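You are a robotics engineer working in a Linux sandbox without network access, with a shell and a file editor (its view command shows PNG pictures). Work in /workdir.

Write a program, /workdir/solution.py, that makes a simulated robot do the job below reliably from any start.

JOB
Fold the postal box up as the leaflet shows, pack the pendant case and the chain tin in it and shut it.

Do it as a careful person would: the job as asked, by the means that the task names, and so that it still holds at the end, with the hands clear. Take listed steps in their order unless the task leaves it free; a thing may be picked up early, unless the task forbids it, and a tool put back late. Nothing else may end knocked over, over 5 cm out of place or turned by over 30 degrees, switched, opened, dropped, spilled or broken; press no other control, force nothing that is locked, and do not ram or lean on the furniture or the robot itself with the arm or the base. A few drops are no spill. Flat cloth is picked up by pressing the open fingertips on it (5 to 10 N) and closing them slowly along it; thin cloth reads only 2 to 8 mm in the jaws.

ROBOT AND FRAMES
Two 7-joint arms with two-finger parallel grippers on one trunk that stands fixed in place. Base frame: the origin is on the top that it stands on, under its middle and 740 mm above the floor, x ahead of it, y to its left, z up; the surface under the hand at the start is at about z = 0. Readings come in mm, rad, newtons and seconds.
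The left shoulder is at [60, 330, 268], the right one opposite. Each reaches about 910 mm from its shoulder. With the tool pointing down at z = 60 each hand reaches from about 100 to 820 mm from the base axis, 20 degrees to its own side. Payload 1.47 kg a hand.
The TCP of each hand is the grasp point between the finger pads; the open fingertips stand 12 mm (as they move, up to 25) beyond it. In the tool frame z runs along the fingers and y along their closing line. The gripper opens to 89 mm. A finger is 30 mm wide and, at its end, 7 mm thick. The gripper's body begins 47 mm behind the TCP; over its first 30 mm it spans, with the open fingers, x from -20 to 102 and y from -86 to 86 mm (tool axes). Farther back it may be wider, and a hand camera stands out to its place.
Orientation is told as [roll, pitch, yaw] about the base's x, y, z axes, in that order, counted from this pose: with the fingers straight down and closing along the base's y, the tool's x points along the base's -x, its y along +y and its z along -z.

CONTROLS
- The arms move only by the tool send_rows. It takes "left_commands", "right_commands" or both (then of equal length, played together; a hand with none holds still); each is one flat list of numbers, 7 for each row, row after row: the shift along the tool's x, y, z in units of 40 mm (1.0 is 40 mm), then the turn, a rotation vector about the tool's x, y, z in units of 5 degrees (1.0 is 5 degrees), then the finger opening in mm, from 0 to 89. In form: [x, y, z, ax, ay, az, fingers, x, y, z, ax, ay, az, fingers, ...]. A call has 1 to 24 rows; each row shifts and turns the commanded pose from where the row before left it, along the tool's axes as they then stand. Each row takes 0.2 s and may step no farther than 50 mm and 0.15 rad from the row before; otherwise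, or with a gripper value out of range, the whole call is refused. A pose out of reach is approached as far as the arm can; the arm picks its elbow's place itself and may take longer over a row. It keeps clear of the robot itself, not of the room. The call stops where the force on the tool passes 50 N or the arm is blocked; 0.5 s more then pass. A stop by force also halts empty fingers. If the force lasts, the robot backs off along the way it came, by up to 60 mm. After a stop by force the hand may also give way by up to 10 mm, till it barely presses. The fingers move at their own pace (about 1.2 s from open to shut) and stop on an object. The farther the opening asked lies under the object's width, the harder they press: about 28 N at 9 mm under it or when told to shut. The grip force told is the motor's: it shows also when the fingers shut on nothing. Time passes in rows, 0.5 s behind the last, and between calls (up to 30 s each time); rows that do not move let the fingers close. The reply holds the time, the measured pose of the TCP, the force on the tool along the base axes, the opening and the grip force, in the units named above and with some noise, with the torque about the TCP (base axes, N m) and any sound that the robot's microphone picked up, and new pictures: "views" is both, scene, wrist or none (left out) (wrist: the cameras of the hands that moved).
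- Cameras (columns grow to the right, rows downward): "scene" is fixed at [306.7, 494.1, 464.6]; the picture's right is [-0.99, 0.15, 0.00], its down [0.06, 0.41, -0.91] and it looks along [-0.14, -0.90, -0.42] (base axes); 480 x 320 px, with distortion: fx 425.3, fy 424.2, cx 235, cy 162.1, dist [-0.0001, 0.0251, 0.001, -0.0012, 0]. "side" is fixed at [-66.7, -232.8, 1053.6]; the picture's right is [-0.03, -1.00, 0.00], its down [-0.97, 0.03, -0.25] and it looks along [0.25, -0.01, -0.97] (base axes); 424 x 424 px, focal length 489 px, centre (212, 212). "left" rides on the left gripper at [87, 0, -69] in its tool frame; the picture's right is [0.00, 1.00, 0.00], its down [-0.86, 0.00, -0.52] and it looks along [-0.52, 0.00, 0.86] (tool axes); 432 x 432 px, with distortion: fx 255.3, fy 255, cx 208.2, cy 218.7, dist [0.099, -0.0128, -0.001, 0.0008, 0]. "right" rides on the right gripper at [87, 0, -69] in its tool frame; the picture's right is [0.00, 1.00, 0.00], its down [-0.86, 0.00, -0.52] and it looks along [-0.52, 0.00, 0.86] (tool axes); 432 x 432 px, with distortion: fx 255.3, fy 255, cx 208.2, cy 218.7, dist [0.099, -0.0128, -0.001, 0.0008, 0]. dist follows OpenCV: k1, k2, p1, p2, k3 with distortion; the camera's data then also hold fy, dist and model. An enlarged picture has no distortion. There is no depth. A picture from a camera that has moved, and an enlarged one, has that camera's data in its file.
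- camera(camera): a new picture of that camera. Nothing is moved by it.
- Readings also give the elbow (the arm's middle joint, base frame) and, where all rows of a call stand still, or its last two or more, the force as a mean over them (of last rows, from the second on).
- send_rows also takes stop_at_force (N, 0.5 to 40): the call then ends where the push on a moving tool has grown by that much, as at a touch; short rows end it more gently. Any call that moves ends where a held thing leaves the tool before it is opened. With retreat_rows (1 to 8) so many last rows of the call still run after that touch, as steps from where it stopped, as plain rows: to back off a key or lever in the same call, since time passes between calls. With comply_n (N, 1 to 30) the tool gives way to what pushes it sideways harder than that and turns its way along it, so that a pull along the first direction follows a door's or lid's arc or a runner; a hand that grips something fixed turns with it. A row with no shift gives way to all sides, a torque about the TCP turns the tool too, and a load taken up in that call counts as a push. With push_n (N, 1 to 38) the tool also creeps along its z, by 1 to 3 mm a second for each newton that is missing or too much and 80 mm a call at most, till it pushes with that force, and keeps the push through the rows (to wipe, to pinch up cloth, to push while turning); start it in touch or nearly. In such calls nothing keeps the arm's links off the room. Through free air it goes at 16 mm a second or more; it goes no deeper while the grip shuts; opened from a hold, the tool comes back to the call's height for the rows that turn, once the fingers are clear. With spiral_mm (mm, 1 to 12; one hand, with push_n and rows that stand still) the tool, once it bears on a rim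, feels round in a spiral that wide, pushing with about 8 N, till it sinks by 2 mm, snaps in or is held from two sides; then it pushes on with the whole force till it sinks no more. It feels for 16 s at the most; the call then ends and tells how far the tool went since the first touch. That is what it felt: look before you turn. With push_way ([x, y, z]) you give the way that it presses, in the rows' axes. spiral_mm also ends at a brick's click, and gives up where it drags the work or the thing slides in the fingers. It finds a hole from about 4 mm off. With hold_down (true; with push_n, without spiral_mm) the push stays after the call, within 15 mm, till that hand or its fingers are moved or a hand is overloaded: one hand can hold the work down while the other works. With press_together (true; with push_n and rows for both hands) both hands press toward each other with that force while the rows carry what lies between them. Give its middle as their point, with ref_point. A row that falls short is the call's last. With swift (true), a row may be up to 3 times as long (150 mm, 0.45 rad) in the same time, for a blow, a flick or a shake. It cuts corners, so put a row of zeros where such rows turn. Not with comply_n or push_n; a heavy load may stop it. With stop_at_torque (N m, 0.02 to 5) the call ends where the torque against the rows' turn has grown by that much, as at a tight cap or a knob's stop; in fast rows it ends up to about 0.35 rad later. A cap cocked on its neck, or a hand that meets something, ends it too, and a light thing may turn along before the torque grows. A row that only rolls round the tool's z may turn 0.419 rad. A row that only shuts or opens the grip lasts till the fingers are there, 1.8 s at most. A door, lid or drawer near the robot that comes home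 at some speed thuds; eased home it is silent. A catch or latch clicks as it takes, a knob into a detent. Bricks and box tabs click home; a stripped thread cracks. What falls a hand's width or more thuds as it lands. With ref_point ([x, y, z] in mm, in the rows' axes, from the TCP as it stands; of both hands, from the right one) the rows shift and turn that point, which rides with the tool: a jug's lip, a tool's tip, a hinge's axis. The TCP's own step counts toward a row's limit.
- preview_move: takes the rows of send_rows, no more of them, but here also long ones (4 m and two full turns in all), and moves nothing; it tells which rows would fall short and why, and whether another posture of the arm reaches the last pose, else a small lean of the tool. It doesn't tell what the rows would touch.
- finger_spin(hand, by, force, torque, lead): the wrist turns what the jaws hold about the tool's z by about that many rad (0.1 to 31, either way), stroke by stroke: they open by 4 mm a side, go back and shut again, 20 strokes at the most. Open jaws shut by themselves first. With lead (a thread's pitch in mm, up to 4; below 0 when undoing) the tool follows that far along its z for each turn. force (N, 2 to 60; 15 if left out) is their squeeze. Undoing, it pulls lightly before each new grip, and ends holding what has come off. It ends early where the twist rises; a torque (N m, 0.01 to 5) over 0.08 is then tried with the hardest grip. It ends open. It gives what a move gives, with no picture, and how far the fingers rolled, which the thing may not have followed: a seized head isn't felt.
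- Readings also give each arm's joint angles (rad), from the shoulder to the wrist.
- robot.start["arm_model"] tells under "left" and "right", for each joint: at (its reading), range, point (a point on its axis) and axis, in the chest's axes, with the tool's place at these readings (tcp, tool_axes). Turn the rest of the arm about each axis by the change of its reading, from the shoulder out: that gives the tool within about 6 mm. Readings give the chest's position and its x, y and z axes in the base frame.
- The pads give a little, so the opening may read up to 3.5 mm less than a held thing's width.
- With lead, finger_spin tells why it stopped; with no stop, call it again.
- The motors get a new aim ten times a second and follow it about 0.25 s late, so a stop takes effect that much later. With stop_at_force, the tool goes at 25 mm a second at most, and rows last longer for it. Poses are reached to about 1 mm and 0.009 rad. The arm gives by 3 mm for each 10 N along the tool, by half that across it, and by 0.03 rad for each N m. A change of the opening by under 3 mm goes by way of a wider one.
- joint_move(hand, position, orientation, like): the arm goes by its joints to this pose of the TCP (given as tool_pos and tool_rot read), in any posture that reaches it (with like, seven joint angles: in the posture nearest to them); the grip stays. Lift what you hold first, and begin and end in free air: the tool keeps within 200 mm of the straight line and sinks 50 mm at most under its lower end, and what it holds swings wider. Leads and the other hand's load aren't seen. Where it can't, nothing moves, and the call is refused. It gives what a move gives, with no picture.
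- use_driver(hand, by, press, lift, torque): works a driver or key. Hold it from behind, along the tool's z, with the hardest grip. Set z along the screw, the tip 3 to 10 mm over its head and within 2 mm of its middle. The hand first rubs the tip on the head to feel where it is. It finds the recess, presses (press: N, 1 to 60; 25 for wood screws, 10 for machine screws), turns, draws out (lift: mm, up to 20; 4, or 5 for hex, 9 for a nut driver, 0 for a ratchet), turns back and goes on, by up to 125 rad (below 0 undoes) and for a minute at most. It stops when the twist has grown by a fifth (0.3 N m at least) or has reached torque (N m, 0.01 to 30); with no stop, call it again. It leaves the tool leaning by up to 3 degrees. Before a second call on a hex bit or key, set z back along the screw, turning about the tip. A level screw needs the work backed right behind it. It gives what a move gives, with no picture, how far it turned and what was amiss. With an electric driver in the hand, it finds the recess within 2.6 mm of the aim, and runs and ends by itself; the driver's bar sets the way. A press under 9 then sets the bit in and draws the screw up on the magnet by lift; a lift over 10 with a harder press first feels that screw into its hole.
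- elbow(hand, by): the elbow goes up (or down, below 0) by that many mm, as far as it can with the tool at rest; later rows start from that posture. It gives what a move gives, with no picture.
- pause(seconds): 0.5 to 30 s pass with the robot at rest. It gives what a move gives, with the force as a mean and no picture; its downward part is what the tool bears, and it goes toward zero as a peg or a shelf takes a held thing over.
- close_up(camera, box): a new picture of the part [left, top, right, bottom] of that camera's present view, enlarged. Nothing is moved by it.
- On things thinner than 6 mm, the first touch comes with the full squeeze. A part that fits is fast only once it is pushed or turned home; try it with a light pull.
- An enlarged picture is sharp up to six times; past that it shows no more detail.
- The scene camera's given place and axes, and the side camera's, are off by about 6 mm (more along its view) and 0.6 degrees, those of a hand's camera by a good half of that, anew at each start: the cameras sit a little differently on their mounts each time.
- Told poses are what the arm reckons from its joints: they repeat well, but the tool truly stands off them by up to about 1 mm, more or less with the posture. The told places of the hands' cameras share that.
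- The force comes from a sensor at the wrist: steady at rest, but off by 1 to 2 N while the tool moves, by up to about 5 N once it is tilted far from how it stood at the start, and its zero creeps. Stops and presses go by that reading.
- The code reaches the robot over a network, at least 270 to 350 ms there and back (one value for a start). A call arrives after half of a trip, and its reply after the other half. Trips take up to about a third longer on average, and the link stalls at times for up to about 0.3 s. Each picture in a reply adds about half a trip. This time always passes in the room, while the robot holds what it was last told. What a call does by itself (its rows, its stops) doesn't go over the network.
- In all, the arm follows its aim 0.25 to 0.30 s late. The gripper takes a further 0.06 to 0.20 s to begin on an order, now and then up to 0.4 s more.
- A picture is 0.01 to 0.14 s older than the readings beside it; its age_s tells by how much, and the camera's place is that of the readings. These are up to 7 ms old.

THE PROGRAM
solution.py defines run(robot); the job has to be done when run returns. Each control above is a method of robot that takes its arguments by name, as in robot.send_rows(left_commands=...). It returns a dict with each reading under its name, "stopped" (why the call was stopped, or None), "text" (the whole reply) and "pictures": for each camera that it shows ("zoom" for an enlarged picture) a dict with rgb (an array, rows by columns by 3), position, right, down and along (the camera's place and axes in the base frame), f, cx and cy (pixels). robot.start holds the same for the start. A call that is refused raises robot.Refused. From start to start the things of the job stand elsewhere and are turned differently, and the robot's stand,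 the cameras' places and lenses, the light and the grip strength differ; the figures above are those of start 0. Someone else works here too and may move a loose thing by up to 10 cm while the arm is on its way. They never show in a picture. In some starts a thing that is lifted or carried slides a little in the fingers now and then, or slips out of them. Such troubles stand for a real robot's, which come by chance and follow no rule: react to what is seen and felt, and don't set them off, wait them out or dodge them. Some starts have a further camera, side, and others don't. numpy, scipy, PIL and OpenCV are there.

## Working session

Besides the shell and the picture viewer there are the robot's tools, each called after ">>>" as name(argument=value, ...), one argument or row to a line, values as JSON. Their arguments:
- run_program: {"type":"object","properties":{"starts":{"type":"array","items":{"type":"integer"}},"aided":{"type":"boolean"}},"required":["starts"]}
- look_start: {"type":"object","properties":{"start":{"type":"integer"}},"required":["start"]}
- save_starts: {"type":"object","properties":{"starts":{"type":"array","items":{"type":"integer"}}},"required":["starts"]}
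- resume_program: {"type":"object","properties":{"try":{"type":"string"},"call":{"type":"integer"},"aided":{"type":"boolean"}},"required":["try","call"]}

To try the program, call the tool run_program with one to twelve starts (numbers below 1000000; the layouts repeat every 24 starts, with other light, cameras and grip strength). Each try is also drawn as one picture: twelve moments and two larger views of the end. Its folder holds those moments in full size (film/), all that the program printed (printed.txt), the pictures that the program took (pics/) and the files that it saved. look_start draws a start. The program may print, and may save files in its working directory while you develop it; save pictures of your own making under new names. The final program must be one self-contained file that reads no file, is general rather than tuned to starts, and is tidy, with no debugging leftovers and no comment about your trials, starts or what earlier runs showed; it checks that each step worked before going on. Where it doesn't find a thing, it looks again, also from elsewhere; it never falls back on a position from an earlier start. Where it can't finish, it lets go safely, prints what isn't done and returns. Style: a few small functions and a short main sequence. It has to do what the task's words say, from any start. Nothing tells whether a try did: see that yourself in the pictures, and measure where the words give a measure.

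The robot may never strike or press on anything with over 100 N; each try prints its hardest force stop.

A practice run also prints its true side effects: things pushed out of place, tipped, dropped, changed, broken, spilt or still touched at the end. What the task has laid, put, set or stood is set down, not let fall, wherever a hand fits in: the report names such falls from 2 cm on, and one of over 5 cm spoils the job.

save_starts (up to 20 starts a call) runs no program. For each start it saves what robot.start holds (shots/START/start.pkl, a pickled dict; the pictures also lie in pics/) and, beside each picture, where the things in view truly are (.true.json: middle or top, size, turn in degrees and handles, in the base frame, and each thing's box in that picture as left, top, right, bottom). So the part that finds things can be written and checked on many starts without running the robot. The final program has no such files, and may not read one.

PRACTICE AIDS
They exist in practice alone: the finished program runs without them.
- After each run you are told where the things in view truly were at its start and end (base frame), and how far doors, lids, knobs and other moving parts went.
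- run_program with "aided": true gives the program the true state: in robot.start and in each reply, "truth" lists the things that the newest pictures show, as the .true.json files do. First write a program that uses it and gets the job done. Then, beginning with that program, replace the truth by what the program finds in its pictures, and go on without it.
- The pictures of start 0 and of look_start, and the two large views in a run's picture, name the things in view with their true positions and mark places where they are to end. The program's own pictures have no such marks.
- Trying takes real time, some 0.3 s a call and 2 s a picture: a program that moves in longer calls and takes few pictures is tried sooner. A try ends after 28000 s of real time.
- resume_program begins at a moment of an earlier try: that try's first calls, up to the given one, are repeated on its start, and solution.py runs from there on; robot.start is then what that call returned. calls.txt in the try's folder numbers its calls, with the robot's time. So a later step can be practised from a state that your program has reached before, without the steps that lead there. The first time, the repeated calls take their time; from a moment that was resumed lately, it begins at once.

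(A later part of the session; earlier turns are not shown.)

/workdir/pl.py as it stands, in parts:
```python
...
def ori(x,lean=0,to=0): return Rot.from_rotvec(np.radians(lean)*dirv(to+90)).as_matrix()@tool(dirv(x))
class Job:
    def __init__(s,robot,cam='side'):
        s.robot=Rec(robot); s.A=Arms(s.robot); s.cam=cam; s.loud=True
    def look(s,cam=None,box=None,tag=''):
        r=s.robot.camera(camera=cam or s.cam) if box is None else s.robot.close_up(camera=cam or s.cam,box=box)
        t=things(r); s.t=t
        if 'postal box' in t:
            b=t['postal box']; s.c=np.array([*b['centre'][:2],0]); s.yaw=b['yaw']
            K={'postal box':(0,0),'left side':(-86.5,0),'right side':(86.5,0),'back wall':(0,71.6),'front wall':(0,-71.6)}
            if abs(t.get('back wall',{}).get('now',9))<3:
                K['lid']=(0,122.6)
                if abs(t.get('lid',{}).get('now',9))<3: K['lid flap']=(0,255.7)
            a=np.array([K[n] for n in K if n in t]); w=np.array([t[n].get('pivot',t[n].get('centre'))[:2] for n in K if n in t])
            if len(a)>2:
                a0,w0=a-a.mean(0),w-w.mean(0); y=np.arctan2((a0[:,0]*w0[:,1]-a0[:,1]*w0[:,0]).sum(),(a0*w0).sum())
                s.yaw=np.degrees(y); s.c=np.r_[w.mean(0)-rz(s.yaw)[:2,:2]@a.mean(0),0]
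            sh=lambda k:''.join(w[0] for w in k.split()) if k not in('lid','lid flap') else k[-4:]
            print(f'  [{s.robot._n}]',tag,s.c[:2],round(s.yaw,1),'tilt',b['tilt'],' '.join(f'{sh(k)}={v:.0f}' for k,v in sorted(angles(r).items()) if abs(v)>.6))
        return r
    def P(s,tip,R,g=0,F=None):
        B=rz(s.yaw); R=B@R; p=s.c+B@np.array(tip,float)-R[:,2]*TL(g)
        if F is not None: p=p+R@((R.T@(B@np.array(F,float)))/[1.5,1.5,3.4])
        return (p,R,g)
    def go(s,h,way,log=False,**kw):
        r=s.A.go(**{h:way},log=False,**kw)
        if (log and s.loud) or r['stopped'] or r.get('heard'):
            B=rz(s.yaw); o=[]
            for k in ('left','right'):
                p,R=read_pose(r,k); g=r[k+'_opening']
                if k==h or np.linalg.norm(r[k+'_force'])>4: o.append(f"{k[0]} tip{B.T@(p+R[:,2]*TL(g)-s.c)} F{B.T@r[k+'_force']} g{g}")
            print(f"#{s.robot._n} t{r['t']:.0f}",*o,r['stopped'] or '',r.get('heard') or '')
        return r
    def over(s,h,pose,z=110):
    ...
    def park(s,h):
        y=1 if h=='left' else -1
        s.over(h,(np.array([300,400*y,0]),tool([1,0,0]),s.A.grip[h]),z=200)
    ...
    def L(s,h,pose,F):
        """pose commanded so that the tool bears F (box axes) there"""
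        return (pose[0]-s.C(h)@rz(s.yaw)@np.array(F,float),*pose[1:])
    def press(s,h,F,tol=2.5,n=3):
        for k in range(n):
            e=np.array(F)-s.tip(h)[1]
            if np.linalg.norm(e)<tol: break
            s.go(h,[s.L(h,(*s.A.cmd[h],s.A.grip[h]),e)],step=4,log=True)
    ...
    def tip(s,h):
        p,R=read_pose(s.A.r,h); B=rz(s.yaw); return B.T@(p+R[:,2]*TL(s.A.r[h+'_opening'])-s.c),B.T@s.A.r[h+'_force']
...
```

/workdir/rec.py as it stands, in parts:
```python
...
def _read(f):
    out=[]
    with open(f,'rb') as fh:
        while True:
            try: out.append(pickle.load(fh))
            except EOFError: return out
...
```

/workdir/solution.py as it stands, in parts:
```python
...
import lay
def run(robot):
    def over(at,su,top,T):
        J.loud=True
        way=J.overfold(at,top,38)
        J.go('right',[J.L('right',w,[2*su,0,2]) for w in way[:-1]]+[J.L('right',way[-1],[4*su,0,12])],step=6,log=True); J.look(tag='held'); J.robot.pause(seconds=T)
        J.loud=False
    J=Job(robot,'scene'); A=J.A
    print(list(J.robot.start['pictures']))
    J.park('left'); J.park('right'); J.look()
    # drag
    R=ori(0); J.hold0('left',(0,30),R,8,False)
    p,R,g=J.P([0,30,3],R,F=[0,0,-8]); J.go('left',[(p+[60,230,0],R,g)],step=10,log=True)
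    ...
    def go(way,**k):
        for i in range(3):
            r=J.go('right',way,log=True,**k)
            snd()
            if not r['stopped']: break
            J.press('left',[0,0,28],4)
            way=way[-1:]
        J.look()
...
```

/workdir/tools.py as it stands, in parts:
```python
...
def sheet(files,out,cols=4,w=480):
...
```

>>> resume_program(
  try="024_start19",
  call=159,
  aided=true,
)

```text
start 19: the program ran to its end; ended at 586 s after 125 calls; force stops 0; side effects: none; picture: runs/028_start19/film.png
truly, at the start (base frame, mm): postal box middle [247.0, -236.0, 2.0], turned 24.0 degrees; pendant case middle [55.0, -698.0, 19.0], turned -161.0 degrees; postal box inside top [247.0, -235.0, 3.0], turned 24.0 degrees; chain tin middle [25.0, -609.0, 18.0], turned -161.0 degrees; postal box right back ear middle [311.0, -103.0, 2.0], turned to 0.0 degrees (shut 90.0, open 0.0); postal box right side middle [350.0, -192.0, 2.0], turned to -0.0 degrees (shut 90.0, open 0.0); postal box right lid wing middle [263.0, -20.0, 2.0], turned to 0.0 degrees (shut 90.0, open 0.0); order board middle [40.0, -654.0, 5.0], turned -161.0 degrees; postal box right front ear middle [389.0, -281.0, 2.0], turned to -0.0 degrees (shut 90.0, open 0.0); postal box back wall middle [209.0, -147.0, 2.0], turned to -0.0 degrees (shut 90.0, open 0.0); postal box lid middle [172.0, -63.0, 2.0], turned to 0.0 degrees (shut 90.0, open 0.0); postal box leaflet middle [561.0, -379.0, 133.0], turned -98.0 degrees; postal box lid flap middle [137.0, 17.0, 2.0], turned to 0.0 degrees (shut 90.0, open 0.0); postal box front wall middle [286.0, -326.0, 2.0], turned to -0.0 degrees (shut 90.0, open 0.0); postal box wall top middle [298.0, -352.0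, 2.0], turned to -0.0 degrees (shut 90.0, open 0.0); polishing cloth middle [336.0, 296.0, 17.0], its own corners [[271.0, 356.0, 12.0], [249.0, 283.0, 10.0], [399.0, 276.0, 1.0], [387.0, 393.0, 1.0]], 25% lying open
truly, at the end (base frame, mm): postal box middle [321.0, -136.0, 2.0], turned 0.0 degrees; pendant case middle [360.0, -134.0, 13.0], turned -90.0 degrees; postal box inside top [321.0, -135.0, 3.0], turned 0.0 degrees; chain tin middle [283.0, -134.0, 12.0], turned -90.0 degrees; polishing cloth middle [365.0, 314.0, 18.0], its own corners [[286.0, 363.0, 27.0], [278.0, 285.0, 15.0], [433.0, 313.0, 1.0], [381.0, 419.0, 1.0]], 25% lying open; postal box wall top middle [321.0, -205.0, 53.0], turned to 88.5 degrees (shut 90.0, open 0.0); postal box front wall middle [321.0, -208.0, 27.0], turned to 89.4 degrees (shut 90.0, open 0.0); postal box left front ear middle [264.0, -205.0, 27.0], turned to 89.6 degrees (shut 90.0, open 0.0); postal box inner wall middle [321.0, -201.0, 28.0], turned to 90.7 degrees (shut 90.0, open 0.0); postal box right front ear middle [378.0, -205.0, 27.0], turned to 89.6 degrees (shut 90.0, open 0.0); postal box leaflet middle [561.0, -379.0, 133.0], turned -98.0 degrees; postal box left side middle [234.0, -136.0, 27.0], turned to 89.9 degrees (shut 90.0, open 0.0); postal box right side middle [407.0, -136.0, 27.0], turned to 89.9 degrees (shut 90.0, open 0.0); postal box left back ear middle [263.0, -65.0, 27.0], turned to 83.9 degrees (shut 90.0, open 0.0); postal box right back ear middle [379.0, -66.0, 27.0], turned to 85.0 degrees (shut 90.0, open 0.0); postal box left lid wing middle [237.0, 56.0, 21.0], turned to 84.5 degrees (shut 90.0, open 0.0)
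truly, parts that move: postal box right back ear turns from 90 (shut) to 0 (open) degrees: 0 at the start, 0 to 85.1 on the way, 85 at the end; postal box right side turns from 90 (shut) to 0 (open) degrees: -0 at the start, -0 to 90 on the way, 89.9 at the end; postal box right lid wing turns from 90 (shut) to 0 (open) degrees: 0 at the start, 0 to 169.4 on the way, 89.5 at the end; postal box right front ear turns from 90 (shut) to 0 (open) degrees: -0 at the start, -0 to 89.6 on the way, 89.6 at the end; postal box back wall turns from 90 (shut) to 0 (open) degrees: -0 at the start, -0.3 to 0.2 on the way, 0 at the end; postal box lid turns from 90 (shut) to 0 (open) degrees: 0 at the start, -0.2 to 0.1 on the way, -0 at the end; postal box lid flap turns from 90 (shut) to 0 (open) degrees: 0 at the start, 0 to 0 on the way, 0 at the end; postal box front wall turns from 90 (shut) to 0 (open) degrees: -0 at the start, -0 to 89.9 on the way, 89.4 at the end
 3.7] g0.0 r tip[ 29.2 202.2   5.6] F[ 1.1 -1.2 29.5] g0.0  
#231 t476 l tip[-140.   202.1   -0.1] F[-11.1   0.6   4.4] g0.0 r tip[ 29.2 202.2   5.6] F[ 1.  -1.1 29.4] g0.0  
#232 t479 l tip[-132.1  202.1   26.4] F[-9.8  0.7  2.5] g0.0 r tip[ 28.6 202.2   5.6] F[ 0.8 -1.  29.3] g0.0  
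#233 t481 l tip[-139.   201.1    4.2] F[-6.4 -1.6  1.1] g0.0 r tip[ 28.6 202.2   5.6] F[ 0.8 -0.9 29.2] g0.0  
#234 t484 l tip[-98.9 202.4  25.4] F[-3.4 -0.8 -0.3] g0.0 r tip[ 28.7 202.2   5.6] F[ 0.9 -1.  29.3] g0.0  
  [235]  [ 321.1 -135.4] -0.1 tilt 0 iw=91 lbe=84 llw=90 ls=90 rbe=85 rfe=90 rlw=90 rs=90 wt=88
#236 t487 l tip[-65.8 201.9  13.9] F[-1.9 -1.2  3.1] g0.0 r tip[ 29.3 202.1   5.6] F[ 1.  -1.1 29.4] g0.0  
  [237] held [ 321.3 -135.2] 0.1 tilt 0 iw=91 lbe=84 lfe=90 llw=160 ls=90 rbe=85 rfe=90 rlw=90 rs=90 wt=88
  [240]  [ 320.3 -135.8] 0.1 tilt 0 iw=91 lbe=84 llw=84 ls=90 rbe=85 rfe=90 rlw=90 rs=90 wt=88
#246 t506 r tip[  0.2 175.2   5.8] F[ 0.6 -1.8 31. ] g0.0  
#249 t513 l tip[ -0.8 322.3  -0.2] F[-1.2  0.9  5.1] g0.0 r tip[  0.2 175.2   5.8] F[ 0.4 -2.2 31. ] g0.0  
#250 t515 l tip[ -0.  313.2   0. ] F[-2.1  7.2  4.5] g0.0 r tip[  0.2 175.2   5.8] F[ 0.4 -2.2 31.2] g0.0  
#251 t516 l tip[ -0.1 313.1   0.1] F[-0.2 12.   2.6] g0.0 r tip[  0.2 175.2   5.8] F[ 0.2 -2.3 31.1] g0.0  
#252 t518 l tip[ -0.5 305.3  26.7] F[-0.4  9.3  3. ] g0.0 r tip[  0.2 176.1   5.8] F[-0.  -2.3 31.1] g0.0  
#253 t521 l tip[  1.1 312.6   4.5] F[1.7 6.6 1.4] g0.0 r tip[  0.2 176.    5.8] F[-0.1 -2.3 31.5] g0.0  
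#254 t524 l tip[ -0.4 271.9  26.3] F[0.5 4.5 1.8] g0.0 r tip[  0.1 176.    5.8] F[-0.2 -2.2 31.4] g0.0  
  [255]  [ 320.2 -135.9] 0.0 tilt 0 fw=89 iw=91 lbe=84 lfe=90 llw=84 ls=90 rbe=85 rlw=90 rs=90 wt=88
  [260]  [ 319.8 -136.8] -0.0 tilt 0 fw=89 iw=91 lbe=84 llw=84 ls=90 rbe=85 rlw=90 rs=90 wt=88
#264 t546 r tip[-264.6 -560.7   12.9] F[0.2 0.1 0.5] g54.1  
#265 t548 r tip[-264.8 -560.9   89.8] F[0.2 0.4 0. ] g54.1  
#268 t555 r tip[39.3  3.  12.3] F[-3.5 -2.2 11.9] g54.1  
#269 t556 r tip[39.3  3.  14.3] F[-0.1  0.2  0.4] g64.0  
  [271]  [ 320.8 -136.3] -0.0 tilt 0 fw=89 iw=91 lbe=84 lfe=90 ls=90 rbe=85 rfe=90 rlw=90 rs=90 wt=88
#275 t569 r tip[-295.2 -472.8   13.3] F[-0.1  0.7  0.6] g48.3  
#276 t571 r tip[-295.1 -472.2   89.9] F[ 0.4  0.2 -0.5] g48.3  
#279 t578 r tip[-37.7   1.7   7.4] F[-0.2 -0.   1.7] g48.3  
#280 t580 r tip[-37.6   1.7   9.4] F[ 0.1 -0.2  0.2] g58.9  
  [284]  [ 320.7 -136.1] 0.1 tilt 0 fw=89 iw=91 lbe=84 lfe=90 llw=84 ls=90 rbe=85 rfe=90 rs=90 wt=88
```

```bash
cd /workdir; sed 's/lbe=8. //; s/lfe=90 //; s/ls=90 //; s/rbe=8. //; s/rfe=90 //; s/rs=90 //; s/fw=.. //; s/iw=.. //; s/wt=9.//' runs/028*/printed.txt | cut -c1-150 | sed -n '30,62p'
```

```text
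#199 t413 r tip[  0.3 -68.5  20.1] F[-0.1  0.   0.1] g9.6  
  [202]  [ 320.8 -134.8] -0.0 tilt 0 wt=88
#207 t428 r tip[-29.1 202.1   5.9] F[-3.  -0.5 30.7] g0.0  
#210 t435 l tip[147.7 202.4   0. ] F[-1.2  0.9  5.7] g0.0 r tip[-29.  202.1   5.9] F[-3.1 -0.2 30.6] g0.0  
#211 t437 l tip[140.5 201.8   0. ] F[10.8  0.6  2.7] g0.0 r tip[-29.  202.1   5.9] F[-3.  -0.4 30.8] g0.0  
#212 t439 l tip[131.8 202.1  26.6] F[11.6 -0.2  4.3] g0.0 r tip[-29.1 202.1   5.9] F[-3.  -0.3 30.6] g0.0  
#213 t442 l tip[138.6 201.4   4. ] F[ 5.5 -0.6  0.9] g0.0 r tip[-29.1 202.1   5.9] F[-3.1 -0.4 30.7] g0.0  
#214 t445 l tip[ 99.  202.1  27.9] F[2.7 0.1 1.5] g0.0 r tip[-29.1 202.1   5.9] F[-2.9 -0.6 30.5] g0.0  
  [215]  [ 320.6 -134.6] -0.3 tilt 0 rlw=90 wt=88
#216 t448 l tip[ 63.6 202.3   9.2] F[ 1.9 -0.9  2.8] g0.0 r tip[-29.7 201.9   5.9] F[-2.8 -0.3 30.5] g0.0  
  [217] held [ 320.6 -134.6] -0.3 tilt 0 rlw=169 wt=88
  [220]  [ 320.6 -135.4] -0.3 tilt 0 rlw=90 wt=88
#226 t467 r tip[ 29.1 202.2   5.6] F[ 1.1 -1.  29.5] g0.0  
#229 t473 l tip[-148.7  202.9   -0.3] F[-1.   1.9  6.9] g0.0 r tip[ 29.1 202.2   5.6] F[ 0.8 -1.2 29.4] g0.0  
#230 t475 l tip[-140.   202.1   -0.1] F[-8.6  0.4  3.7] g0.0 r tip[ 29.2 202.2   5.6] F[ 1.1 -1.2 29.5] g0.0  
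#231 t476 l tip[-140.   202.1   -0.1] F[-11.1   0.6   4.4] g0.0 r tip[ 29.2 202.2   5.6] F[ 1.  -1.1 29.4] g0.0  
#232 t479 l tip[-132.1  202.1   26.4] F[-9.8  0.7  2.5] g0.0 r tip[ 28.6 202.2   5.6] F[ 0.8 -1.  29.3] g0.0  
#233 t481 l tip[-139.   201.1    4.2] F[-6.4 -1.6  1.1] g0.0 r tip[ 28.6 202.2   5.6] F[ 0.8 -0.9 29.2] g0.0  
#234 t484 l tip[-98.9 202.4  25.4] F[-3.4 -0.8 -0.3] g0.0 r tip[ 28.7 202.2   5.6] F[ 0.9 -1.  29.3] g0.0  
  [235]  [ 321.1 -135.4] -0.1 tilt 0 llw=90 rlw=90 wt=88
#236 t487 l tip[-65.8 201.9  13.9] F[-1.9 -1.2  3.1] g0.0 r tip[ 29.3 202.1   5.6] F[ 1.  -1.1 29.4] g0.0  
  [237] held [ 321.3 -135.2] 0.1 tilt 0 llw=160 rlw=90 wt=88
  [240]  [ 320.3 -135.8] 0.1 tilt 0 llw=84 rlw=90 wt=88
#246 t506 r tip[  0.2 175.2   5.8] F[ 0.6 -1.8 31. ] g0.0  
#249 t513 l tip[ -0.8 322.3  -0.2] F[-1.2  0.9  5.1] g0.0 r tip[  0.2 175.2   5.8] F[ 0.4 -2.2 31. ] g0.0  
#250 t515 l tip[ -0.  313.2   0. ] F[-2.1  7.2  4.5] g0.0 r tip[  0.2 175.2   5.8] F[ 0.4 -2.2 31.2] g0.0  
#251 t516 l tip[ -0.1 313.1   0.1] F[-0.2 12.   2.6] g0.0 r tip[  0.2 175.2   5.8] F[ 0.2 -2.3 31.1] g0.0  
#252 t518 l tip[ -0.5 305.3  26.7] F[-0.4  9.3  3. ] g0.0 r tip[  0.2 176.1   5.8] F[-0.  -2.3 31.1] g0.0  
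#253 t521 l tip[  1.1 312.6   4.5] F[1.7 6.6 1.4] g0.0 r tip[  0.2 176.    5.8] F[-0.1 -2.3 31.5] g0.0  
#254 t524 l tip[ -0.4 271.9  26.3] F[0.5 4.5 1.8] g0.0 r tip[  0.1 176.    5.8] F[-0.2 -2.2 31.4] g0.0  
  [255]  [ 320.2 -135.9] 0.0 tilt 0 llw=84 rlw=90 wt=88
  [260]  [ 319.8 -136.8] -0.0 tilt 0 llw=84 rlw=90 wt=88
#264 t546 r tip[-264.6 -560.7   12.9] F[0.2 0.1 0.5] g54.1  
```

```bash
cd /workdir
python - <<'E'
from rec import _read
import glob,numpy as np
o=_read(glob.glob('runs/028*/rec.pkl')[0])
for i in (264,265,266,267,268,269,270):
    n,k,r=o[i]; print(i,n,r['right_tool_pos'],r['right_force'],r['right_opening'],r['right_grasp_force'],r['stopped'],r.get('heard'),np.reshape(k.get('right_commands',[0]*7),(-1,7))[:,2].sum()*40,[x for x in r if not x.startswith(('left_','right_','chest'))])
E
python -c "
from tools import *
fs=sorted(glob.glob('runs/028*/film/*'))[4:12]
sheet(fs,'v/s.png',4,400)"
```

```text
264 send_rows [55.0, -697.3, 35.0] [0.2, 0.1, 0.5] 54.1 20.9 None None 0.0 ['stopped', 'text', 't', "right joints allow a turn about the tool's z of", 'stops so far', 'truth', 'pictures']
265 send_rows [54.7, -697.5, 111.9] [0.2, 0.4, 0.0] 54.1 21.4 None None -77.0 ['stopped', 'text', 't', "right joints allow a turn about the tool's z of", 'stops so far', 'truth', 'pictures']
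266 joint_move [357.4, -134.6, 115.1] [-0.5, 0.4, -0.2] 54.1 21.1 None None 0 ['stopped', 'text', 't', 'stops so far', 'truth', 'pictures']
267 send_rows [357.8, -134.7, 42.5] [-0.6, -0.3, -0.4] 54.1 21.1 None None 72.88 ['stopped', 'text', 't', "right joints allow a turn about the tool's z of", 'stops so far', 'truth', 'pictures']
268 send_rows [358.9, -133.8, 34.4] [-3.5, -2.2, 11.9] 54.1 21.7 None None 13.000000000000004 ['stopped', 'text', 't', "right joints allow a turn about the tool's z of", 'stops so far', 'truth', 'pictures']
269 send_rows [358.8, -133.8, 34.4] [-0.1, 0.2, 0.4] 64.0 0.0 None None 0.0 ['stopped', 'text', 't', "right joints allow a turn about the tool's z of", 'stops so far', 'truth', 'pictures']
270 send_rows [357.8, -134.8, 113.1] [0.3, 0.3, 0.1] 64.0 0.0 None None -83.0 ['stopped', 'text', 't', "right joints allow a turn about the tool's z of", 'stops so far', 'truth', 'pictures']
```

View /workdir/v/s.png

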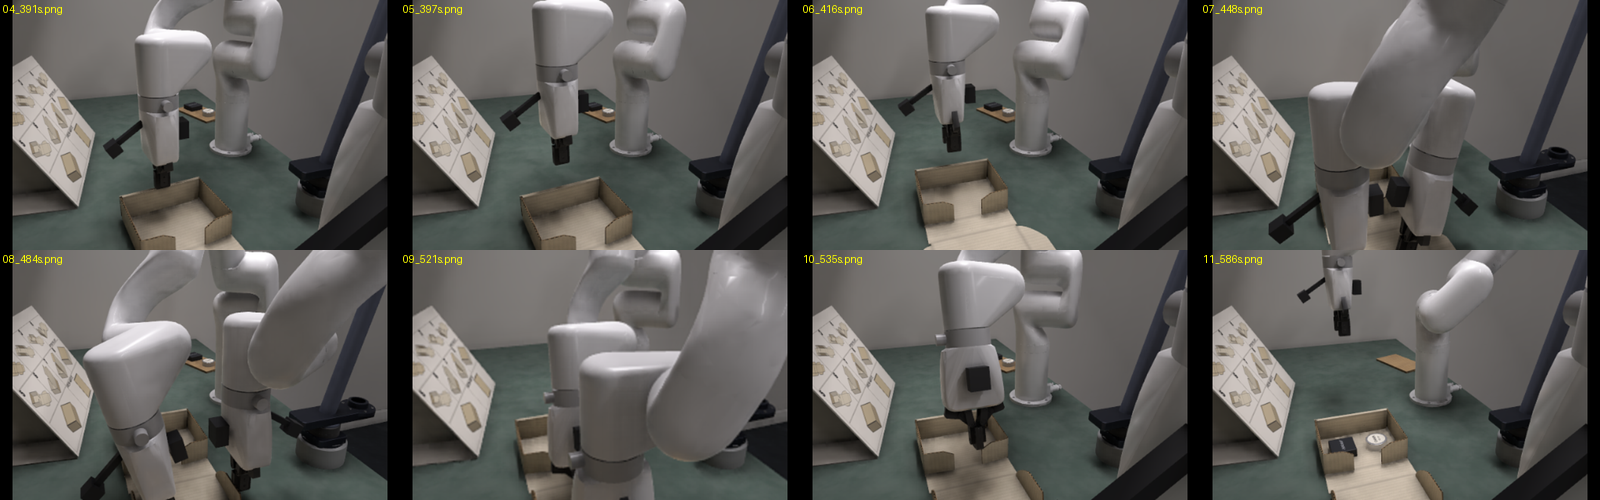

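```bash
cd /workdir; cat >> solution.py <<'E'
    # ---- close
    A_,B_='left','right'
    J.look('left')
    def Bat(v,z,lean):
        R=ori(-90,lean,-90); return J.P(np.array([0,v,z])+15.5*R[:,0],R)
    def Aat(v,z,lean,g):
        l=np.radians(lean); return J.P([0,v+g/2*np.cos(l),z-g/2*np.sin(l)],ori(0,lean,90),g)
    prof=np.array([(0,0),(3,0),(6,3),(13,10)])
    def on(H,r,ang,lean,g,dirn=None):
        a=np.radians(ang); d=np.array([np.cos(a),np.sin(a)]); n=np.array([np.sin(a),-np.cos(a)]); l=np.radians(lean)
        pr=prof@np.array([[-np.cos(l),np.sin(l)],[np.sin(l),np.cos(l)]])
        k=3 if ang<60 else np.argmin(pr@n)
        return Aat(*(np.array(H)+r*d+1.5*n-pr[k]),lean,g)
    K=Bat(-71.6+8*np.cos(np.radians(35)),54.6+8*np.sin(np.radians(35)),35); F=[0,-4,24]
    J.over(B_,K); J.go(B_,[(K[0]+[0,0,8],*K[1:])]); J.go(B_,[K,J.L(B_,K,F)],step=4,log=True); J.press(B_,F,3)
    S=Aat(290,5,38,0); J.over(A_,S); J.go(A_,[Aat(290,40,38,0)]); J.go(A_,[S],step=10,log=True)
    H0,H1=(71.6,1.5),(71.6,52.6)
    J.go(A_,[Aat(277,5,38,0)]+[on(H0,r,a,38,0) for r,a in ((197,7),(192,12),(186,20))],step=6,log=True); J.look()
    J.go(A_,[on(H0,r,a,38,g) for r,a,g in ((180,30,0),(175,42,25),(171,55,55),(168,68,80))],step=10,log=True); J.look()
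    J.go(A_,[on(H0,167,82,38,80),on(H1,113,97,38,80),on(H1,106,112,38,80)],step=10,log=True); J.look()
    J.go(A_,[on(H1,97,127,38,80),on(H1,85,140,38,80)],step=6,log=True); J.look()
    def lid(e):
        lean=min(38,e+15); l=np.radians(lean); v=73.6-80*np.cos(l); a=np.radians(e)
        return Aat(v,52.6+(1.5+(71.6-v)*np.sin(a))/np.cos(a),lean,80)
    J.go(A_,[J.L(A_,lid(32),[0,1,2])],step=6,log=True); J.look()
    J.go(B_,[K,(K[0]+[0,-12,6],*K[1:]),Bat(-115,75,35),Bat(-115,125,35)],step=10,log=True); J.look()
    J.go(A_,[J.L(A_,lid(25),[0,1,2])],step=6,log=True); J.look()
    def fl(e,f,d,lean):
        a=np.radians(180-e); b=a+np.radians(f)
        return Bat(*(np.array(H1)+133.1*np.array([np.cos(a),np.sin(a)])+d*np.array([np.cos(b),np.sin(b)])+1.5*np.array([np.sin(b),-np.cos(b)])),lean)
    J.go(B_,[fl(25,25,36,35)],step=10)
    J.go(B_,[fl(25,45,34,35),J.L(B_,fl(25,62,33,33),[0,-1,1]),J.L(B_,fl(25,80,33,28),[0,-3,1])],step=5,log=True); J.look()
    J.A.go(left=[J.L(A_,lid(24),[0,4,1])],right=[J.L(B_,fl(24,95,33,22),[0,-5,0]),J.L(B_,fl(24,108,33,15),[0,-5,0])],step=4); J.look()
    J.A.go(left=[J.L(A_,lid(19),[0,5,2])],right=[J.L(B_,fl(19,108,29,15),[0,-6,0])],step=3); J.look()
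    J.A.go(left=[J.L(A_,lid(14),[0,5,5])],right=[J.L(B_,fl(14,104,17,15),[0,-6,-2])],step=3); J.look()
    J.A.go(left=[J.L(A_,lid(12),[0,1,3])],right=[Bat(-80,70,15)],step=4); J.look()
    J.go(B_,[Bat(-110,110,15)])
    J.go(A_,[J.L(A_,lid(e),[0,1,5]) for e in (8,4,0)]+[J.L(A_,lid(0),[0,1,10])],step=3,log=True); J.look()
    J.go(A_,[lid(0),Aat(2,62,15,80),Aat(20,130,15,80)],step=8,log=True); J.look()
    J.park('left'); J.park('right'); J.robot.pause(seconds=5); J.look(); J.look(box=[100,140,340,300])
E
echo "28 284" > resume.txt; tail -2 runs/028*/calls.txt;  python dry.py 19 r 2>&1 | grep -E '!!|dry ok|Error|line' | cut -c1-150
```

```text
283 585.4 s joint_move
284 585.7 s camera
!! posture 93 left [1.1, -0.4, -0.04, 2.81, 0.17, 0.5, 2.62]
dry ok 45
```

>>> resume_program(
  try="028_start19",
  call=284,
  aided=true,
)

```text
start 19: the program ran to its end; ended at 683 s after 46 calls; force stops 7, the hardest at 65 N; side effects: none; picture: runs/029_start19/film.png
truly, at the start (base frame, mm): postal box middle [247.0, -236.0, 2.0], turned 24.0 degrees; pendant case middle [55.0, -698.0, 19.0], turned -161.0 degrees; postal box inside top [247.0, -235.0, 3.0], turned 24.0 degrees; chain tin middle [25.0, -609.0, 18.0], turned -161.0 degrees; postal box right back ear middle [311.0, -103.0, 2.0], turned to 0.0 degrees (shut 90.0, open 0.0); postal box right side middle [350.0, -192.0, 2.0], turned to -0.0 degrees (shut 90.0, open 0.0); postal box right lid wing middle [263.0, -20.0, 2.0], turned to 0.0 degrees (shut 90.0, open 0.0); order board middle [40.0, -654.0, 5.0], turned -161.0 degrees; postal box right front ear middle [389.0, -281.0, 2.0], turned to -0.0 degrees (shut 90.0, open 0.0); postal box back wall middle [209.0, -147.0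, 2.0], turned to -0.0 degrees (shut 90.0, open 0.0); postal box lid middle [172.0, -63.0, 2.0], turned to 0.0 degrees (shut 90.0, open 0.0); postal box leaflet middle [561.0, -379.0, 133.0], turned -98.0 degrees; postal box lid flap middle [137.0, 17.0, 2.0], turned to 0.0 degrees (shut 90.0, open 0.0); postal box front wall middle [286.0, -326.0, 2.0], turned to -0.0 degrees (shut 90.0, open 0.0); postal box wall top middle [298.0, -352.0, 2.0], turned to -0.0 degrees (shut 90.0, open 0.0); polishing cloth middle [336.0, 296.0, 17.0], its own corners [[271.0, 356.0, 12.0], [249.0, 283.0, 10.0], [399.0, 276.0, 1.0], [387.0, 393.0, 1.0]], 25% lying open
truly, at the end (base frame, mm): postal box middle [355.0, -422.0, 2.0], turned 0.0 degrees; pendant case middle [396.0, -421.0, 13.0], turned -92.0 degrees; postal box inside top [355.0, -420.0, 3.0], turned 0.0 degrees; chain tin middle [318.0, -411.0, 12.0], turned -91.0 degrees; postal box lid flap middle [355.0, -246.0, 138.0], turned to 54.2 degrees (shut 90.0, open 0.0); postal box left lid wing middle [267.0, -283.0, 72.0], turned to 72.4 degrees (shut 90.0, open 0.0); postal box left side middle [268.0, -422.0, 27.0], turned to 89.8 degrees (shut 90.0, open 0.0); postal box wall top middle [355.0, -490.0, 53.0], turned to 87.4 degrees (shut 90.0, open 0.0); postal box left back ear middle [297.0, -350.0, 27.0], turned to 83.4 degrees (shut 90.0, open 0.0); postal box lid middle [355.0, -268.0, 60.0], turned to 62.1 degrees (shut 90.0, open 0.0); postal box inner wall middle [355.0, -487.0, 28.0], turned to 91.8 degrees (shut 90.0, open 0.0); postal box front wall middle [355.0, -494.0, 27.0], turned to 89.4 degrees (shut 90.0, open 0.0); postal box right back ear middle [413.0, -351.0, 27.0], turned to 85.2 degrees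 (shut 90.0, open 0.0); polishing cloth middle [365.0, 314.0, 18.0], its own corners [[286.0, 363.0, 27.0], [278.0, 285.0, 15.0], [433.0, 313.0, 1.0], [381.0, 419.0, 1.0]], 25% lying open; postal box right lid wing middle [437.0, -284.0, 72.0], turned to 89.5 degrees (shut 90.0, open 0.0); postal box back wall middle [355.0, -325.0, 2.0], turned to 0.0 degrees (shut 90.0, open 0.0)
truly, parts that move: postal box right back ear turns from 90 (shut) to 0 (open) degrees: 0 at the start, 0 to 127.4 on the way, 85.2 at the end; postal box right side turns from 90 (shut) to 0 (open) degrees: -0 at the start, -0 to 90 on the way, 89.8 at the end; postal box right lid wing turns from 90 (shut) to 0 (open) degrees: 0 at the start, 0 to 169.4 on the way, 89.5 at the end; postal box right front ear turns from 90 (shut) to 0 (open) degrees: -0 at the start, -0 to 90 on the way, 89.6 at the end; postal box back wall turns from 90 (shut) to 0 (open) degrees: -0 at the start, -0.3 to 8.5 on the way, 0 at the end; postal box lid turns from 90 (shut) to 0 (open) degrees: 0 at the start, -0.4 to 114.4 on the way, 62.1 at the end; postal box lid flap turns from 90 (shut) to 0 (open) degrees: 0 at the start, 0 to 98.3 on the way, 54.2 at the end; postal box front wall turns from 90 (shut) to 0 (open) degrees: -0 at the start, -0 to 90.5 on the way, 89.4 at the end
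 3.2] g80.0 stopped in row 12 (left hand): the force on the tool passed its limit at 56 N (the readings are from after the stop); the commanded pose is now the measured one 
#311 t642 r p[ 332.4 -309.5   93.1] e[ 0.2 -0.3 -0.1] a[ 0.1 -0.   0.2] F[-0.1  0.   0.3] g0.0 stopped in row 12 (left hand): the force on the tool passed its limit at 56 N (the readings are from after the stop); the commanded pose is now the measured one 
  [312]  [ 334.2 -261.8] -1.4 tilt 0 fw=89 iw=92 lbe=84 llw=81 ls=90 lid=79 flap=65 rbe=85 rfe=90 rlw=90 rs=90 wt=87
#313 t647 l p[ 341.7 -194.    95.5] e[ 7.8 20.8 28.9] a[ 3.6 -0.8 -0.2] F[-1.6  1.   6.4] g77.4 stopped in row 21 (left hand): the force on the tool passed its limit at 50 N (the readings are from after the stop); the commanded pose is now the measured one 
#313 t647 r p[ 331.9 -337.7   87.1] e[0.  0.2 0.8] a[ 0.1 -0.  -0.2] F[-0.3 -0.1  0.3] g0.0 stopped in row 21 (left hand): the force on the tool passed its limit at 50 N (the readings are from after the stop); the commanded pose is now the measured one 
  [314]  [ 338.4 -292.6] -1.8 tilt 0 fw=89 iw=92 lbe=84 llw=81 ls=90 lid=91 flap=76 rbe=85 rfe=90 rlw=90 rs=90 wt=87
#315 t653 l p[ 346.4 -245.4   88.6] e[ 8.7  2.5 26. ] a[ 0.8 -1.1  1. ] F[-2.8 14.7 38.3] g89.6  
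#315 t653 r p[ 335.3 -371.5   87.5] e[-0.5  0.1 -0.5] a[ 0.1 -0.   0.2] F[-0.2  0.   0.4] g0.0  
  [316]  [ 343.8 -322.8] -1.1 tilt 0 fw=89 iw=92 lbe=84 llw=81 ls=90 lid=102 flap=67 rbe=116 rfe=90 rlw=91 rs=90 wt=87
#317 t657 l p[ 351.8 -279.    88. ] e[ 8.  -1.6 25.6] a[-0.5 -1.   0.4] F[-1.9 10.5 32.3] g89.6  
#317 t657 r p[ 341.4 -424.6   89.9] e[-0.5 -0.5  0.1] a[ 0.1 -0.1 -0.1] F[-0.1  0.   0.5] g0.0  
  [318]  [ 349.7 -356.6] -0.8 tilt 0 fw=89 iw=92 lbe=83 llw=80 ls=90 lid=103 flap=68 rbe=115 rfe=90 rlw=91 rs=90 wt=87
#320 t663 l tip[ 5.7 32.  65.5] F[ 1.8  2.3 26.6] g89.6  
  [321]  [ 354.6 -382.4] -0.3 tilt 0 fw=89 iw=92 lbe=83 llw=75 ls=90 lid=114 flap=68 rbe=127 rfe=90 rlw=111 rs=90 wt=87
#322 t666 l tip[ 0.7 45.  80.2] F[-0.3  0.8  1.3] g80.3 stopped in row 11 (left hand): the held thing left the tool; the commanded pose is now the measured one 
  [323]  [ 355.1 -410.4] -0.1 tilt 0 bw=1 fw=89 iw=92 lbe=83 llw=72 ls=90 lid=99 flap=61 rbe=85 rfe=90 rlw=90 rs=90 wt=87
  [329]  [ 354.8 -421.8] -0.0 tilt 0 fw=89 iw=92 lbe=83 llw=72 ls=90 lid=62 flap=54 rbe=85 rfe=90 rlw=90 rs=90 wt=87
  [330]  [ 354.8 -421.8] -0.0 tilt 0 fw=89 iw=92 lbe=83 llw=72 ls=90 lid=62 flap=54 rbe=85 rfe=90 rlw=90 rs=90 wt=87
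```

```bash
cd /workdir; sed -E 's/ (lbe|lfe|ls|rbe|rfe|rs|fw|iw|wt)=[0-9]+//g' runs/029*/printed.txt | cut -c1-150 | head -30
```

```text
resume check 585.7 None []
!! posture 93 left [1.1, -0.4, -0.04, 2.81, 0.17, 0.5, 2.62]
  [284]  [ 320.7 -136.1] 0.1 tilt 0 llw=84
  [285]  [ 319.7 -136.9] 0.1 tilt 0 llw=84
#289 t605 r tip[  0.1 -76.3  49. ] F[ 0.7 -2.4 19. ] g0.0  
#290 t606 r tip[  0.1 -76.   48.9] F[-1.4 -3.3 25.4] g0.0  
#293 t611 l tip[  1.3 295.5   7.1] F[-1.5 13.1  7.9] g0.0 r tip[  0.1 -77.1  49.2] F[-2.1 -6.3 26. ] g0.0  
#294 t612 l tip[  1.5 295.1   6.9] F[-0.7  0.   1.2] g0.0 r tip[  0.3 -77.8  50.8] F[-2.3 -2.3  5.4] g0.0 stopped in row 3 (right hand): the force on 
  [295]  [ 320.6 -139.6] -0.4 tilt 0 llw=84 rlw=89
#296 t616 l tip[  0.3 226.   84.4] F[-1.1  2.5  2.1] g25.6 r tip[  1.2 -75.7  52.5] F[-2.1 -2.3  4.2] g0.0 stopped in row 13 (right hand): the force o
  [297]  [ 321.6 -143.4] -0.4 tilt 0 llw=84 lid=18 flap=98 rlw=89
#298 t621 l tip[  0.6  69.3 124.8] F[-0.8  4.7  4. ] g81.3 r tip[  0.8 -72.2  52.7] F[-1.1 -2.4  3.8] g0.0  
  [299]  [ 322.4 -143.4] -0.4 tilt 0 bw=8 llw=84 lid=94 flap=54 rlw=90
#300 t624 l tip[  3.3  62.2 108.9] F[-0.4  4.3  5.6] g81.3 r tip[  2.8 -77.7  58.7] F[-4.6 -4.3 10.7] g0.0 stopped in row 6 (right hand): the force on
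  [301]  [ 325.4 -157.6] -0.3 tilt 0 llw=83 lid=101 flap=56 rlw=89
#302 t626 l tip[ 1.8 68.4 96.5] F[-2.9  5.1  9.8] g86.7 r tip[  4.3 -67.   62.1] F[-1.8 -4.   5.6] g0.0 stopped in row 7 (left hand): the force on the
  [303]  [ 328.7 -166.9] 0.5 tilt 0 llw=81 lid=100 flap=68 rlw=90
#304 t628 r tip[  5.1 -65.9  74.9] F[-0.3  0.1  0.6] g0.0 stopped in row 5 (left hand): the held thing left the tool; the commanded pose is now the me
  [305]  [ 329.4 -191.8] 0.6 tilt 0 bw=1 llw=81 lid=81 flap=58 rlw=90
#306 t632 l tip[ 4.2 60.5 89.8] F[-1.7  1.   3.4] g80.3 stopped in row 10 (left hand): the force on the tool passed its limit at 65 N (the readings ar
  [307]  [ 333.2 -234.6] -0.3 tilt 0 llw=81 lid=79 flap=65 rlw=90
#309 t638 r tip[ -0.8 -81.4  75. ] F[-0.5 -0.4  0.6] g0.0  
  [310]  [ 333.4 -234.6] -0.3 tilt 0 llw=81 lid=78 flap=64 rlw=90
#311 t642 l p[ 337.  -149.1  102.2] e[ 4.3 35.7 32.9] a[ 1.7 -0.8  0.1] F[-1.6  1.1  3.2] g80.0 stopped in row 12 (left hand): the force on the tool p
#311 t642 r p[ 332.4 -309.5   93.1] e[ 0.2 -0.3 -0.1] a[ 0.1 -0.   0.2] F[-0.1  0.   0.3] g0.0 stopped in row 12 (left hand): the force on the tool pa
  [312]  [ 334.2 -261.8] -1.4 tilt 0 llw=81 lid=79 flap=65 rlw=90
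#313 t647 l p[ 341.7 -194.    95.5] e[ 7.8 20.8 28.9] a[ 3.6 -0.8 -0.2] F[-1.6  1.   6.4] g77.4 stopped in row 21 (left hand): the force on the tool p
#313 t647 r p[ 331.9 -337.7   87.1] e[0.  0.2 0.8] a[ 0.1 -0.  -0.2] F[-0.3 -0.1  0.3] g0.0 stopped in row 21 (left hand): the force on the tool passe
  [314]  [ 338.4 -292.6] -1.8 tilt 0 llw=81 lid=91 flap=76 rlw=90
#315 t653 l p[ 346.4 -245.4   88.6] e[ 8.7  2.5 26. ] a[ 0.8 -1.1  1. ] F[-2.8 14.7 38.3] g89.6  
```

```bash
cd /workdir
ls runs/029*/film runs/029*/pics | grep png | head -24 | tr '\n' ' '; python -c "
from tools import *
p=sorted(glob.glob('runs/029*/pics/*.png'))
fs=p[:4]+sorted(glob.glob('runs/029*/film/*'))[1:3]
sheet(fs,'v/s.png',3,480)"
```

```text
00_353s.png 01_393s.png 02_463s.png 03_515s.png 04_575s.png 05_616s.png 06_624s.png 07_632s.png 08_642s.png 09_653s.png 10_667s.png 11_683s.png 335_scene.png 336_left.png 346_scene.png 348_scene.png 350_scene.png 352_scene.png 354_scene.png 356_scene.png 358_scene.png 361_scene.png 363_scene.png 365_scene.png 
```

View /workdir/v/s.png

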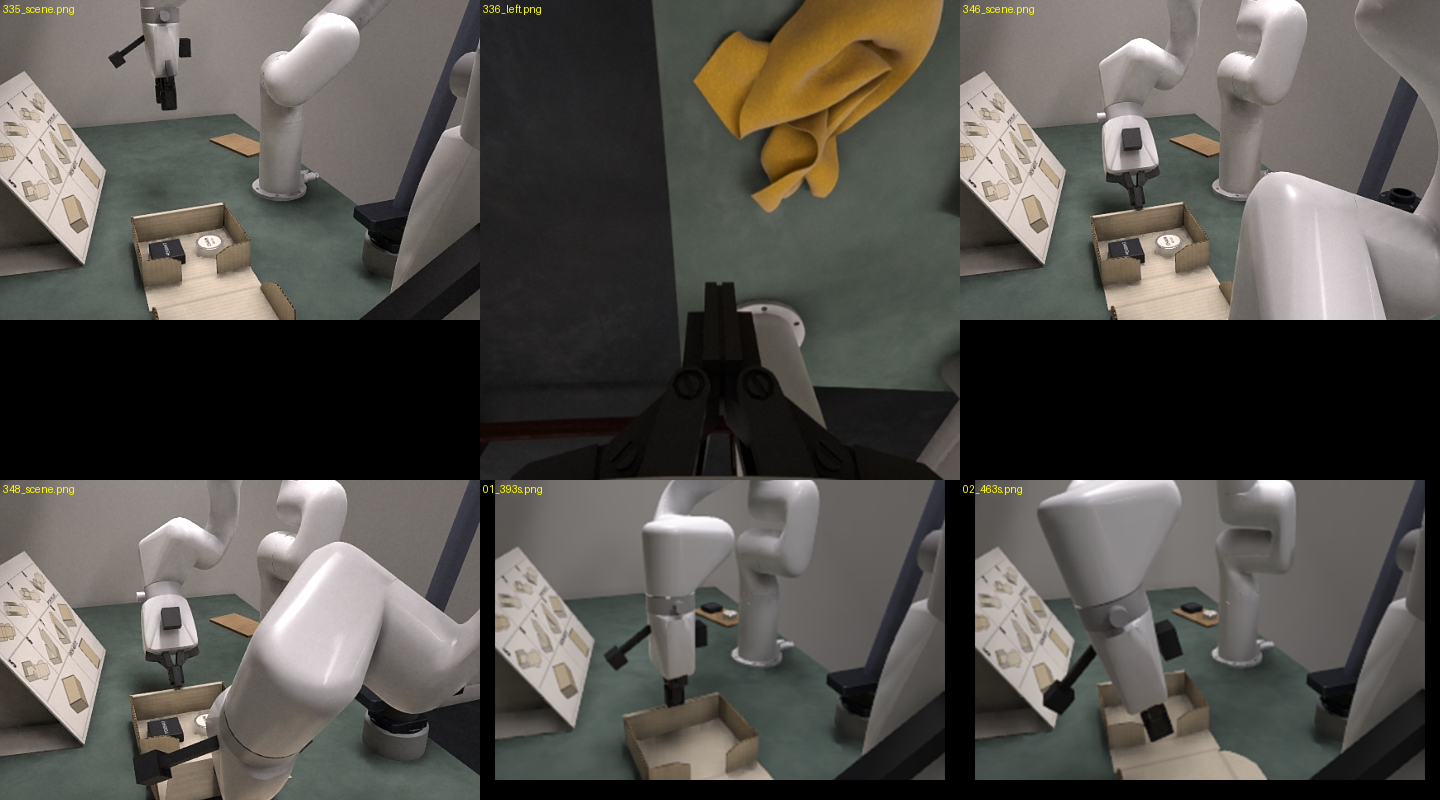

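```bash
cd /workdir; python - <<'E'
s=open('solution.py').read()
a=s.index("    K=Bat(-71.6+8"); b=s.index("    J.go(A_,[on(H0,167,82,38,80)")
s=s[:a]+'''    J.abort=True
    K=Bat(-68.2+31*np.cos(np.radians(35)),54.6+31*np.sin(np.radians(35)),35); F=[0,-1,22]
    J.over(B_,K); J.go(B_,[(K[0]+[0,0,8],*K[1:])]); J.go(B_,[K,J.L(B_,K,F)],step=4,log=True); J.press(B_,F,3)
    H0,H1=(71.6,1.5),(71.6,52.6)
    def wing(b,g,back=0):
        a=np.radians(b); R=ori(90,30-b*.8,90)
        return J.P(np.array([82,71.6+131*np.cos(a)-15.5*np.sin(a),1.5+131*np.sin(a)+15.5*np.cos(a)])-back*R[:,2],R,g)
    J.over(A_,wing(0,36,60),z=100); J.go(A_,[wing(0,36,55)]); J.go(A_,[wing(0,36)],step=10,log=True); J.go(A_,[wing(0,0)],log=True)
    J.go(A_,[wing(b,0) for b in range(5,31,5)],step=8,log=True); J.look()
    J.go(A_,[wing(b,0) for b in range(35,76,5)],step=12,log=True); J.look()
    J.go(A_,[wing(b,0) for b in (65,55,42)],step=15,log=True); J.go(A_,[wing(42,36)]); J.go(A_,[wing(42,36,70)],step=20); J.look()
    S=on(H0,250,30,38,80)
    J.go(A_,[(J.A.cmd[A_][0]+[0,60,60],None,80)]); J.over(A_,S,z=170); J.go(A_,[S,on(H0,195,27,38,80),on(H0,171,30,38,80)],step=15,log=True); J.look()
    J.go(A_,[on(H0,r,a,38,80) for r,a in ((171,42),(170,55),(168,68))],step=10,log=True); J.look()
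'''+s[b:]
s=s.replace("on(H1,85,140,38,80)],step=6,log=True); J.look()","on(H1,88,137,38,80)],step=6,log=True); J.look()\n    J.go(B_,[K,(K[0]+[0,0,4],*K[1:]),Bat(-115,80,35),Bat(-120,125,35)],step=10,log=True); J.look()")
s=s.replace("    J.go(B_,[K,(K[0]+[0,-12,6],*K[1:]),Bat(-115,75,35),Bat(-115,125,35)],step=10,log=True); J.look()\n","")
s=s.replace("J.A.go(left=","J.go2(left=")
open('solution.py','w').write(s)
p=open('pl.py').read()
p=p.replace("        return r\n    def over","        if r['stopped'] and getattr(s,'abort',0): s.look(); raise Abort()\n        return r\n    def go2(s,left,right,**kw):\n        r=s.A.go(left=left,right=right,log=False,**kw); print('#%d'%s.robot._n,*s.tip('left'),*s.tip('right'),r['stopped'] or '',r.get('heard') or '')\n        if r['stopped']: s.look(); raise Abort()\n    def over").replace("class Job:","class Abort(Exception): pass\nclass Job:").replace("r['stopped'] or '',r.get('heard') or '')\n        if r['stopped'] and","(r['stopped'] or '')[:90],r.get('heard') or '')\n        if r['stopped'] and")
p=p.replace("if abs(v)>.6))","if abs(v)>.6 and not(getattr(s,'abort',0) and k in('left side','right side','inner wall','wall top','front wall','left front ear','right front ear'))))")
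open('pl.py','w').write(p)
s=open('solution.py').read().replace("def run(robot):","def run(robot):\n    try: run1(robot)\n    except Abort: print('aborted')\ndef run1(robot):")
open('solution.py','w').write(s)
E
python dry.py 19 r 2>&1 | grep -E '!!|dry ok|Error|line' | cut -c1-150
```

```text
!! posture 93 left [1.1, -0.4, -0.04, 2.81, 0.17, 0.5, 2.62]
dry ok 57
```

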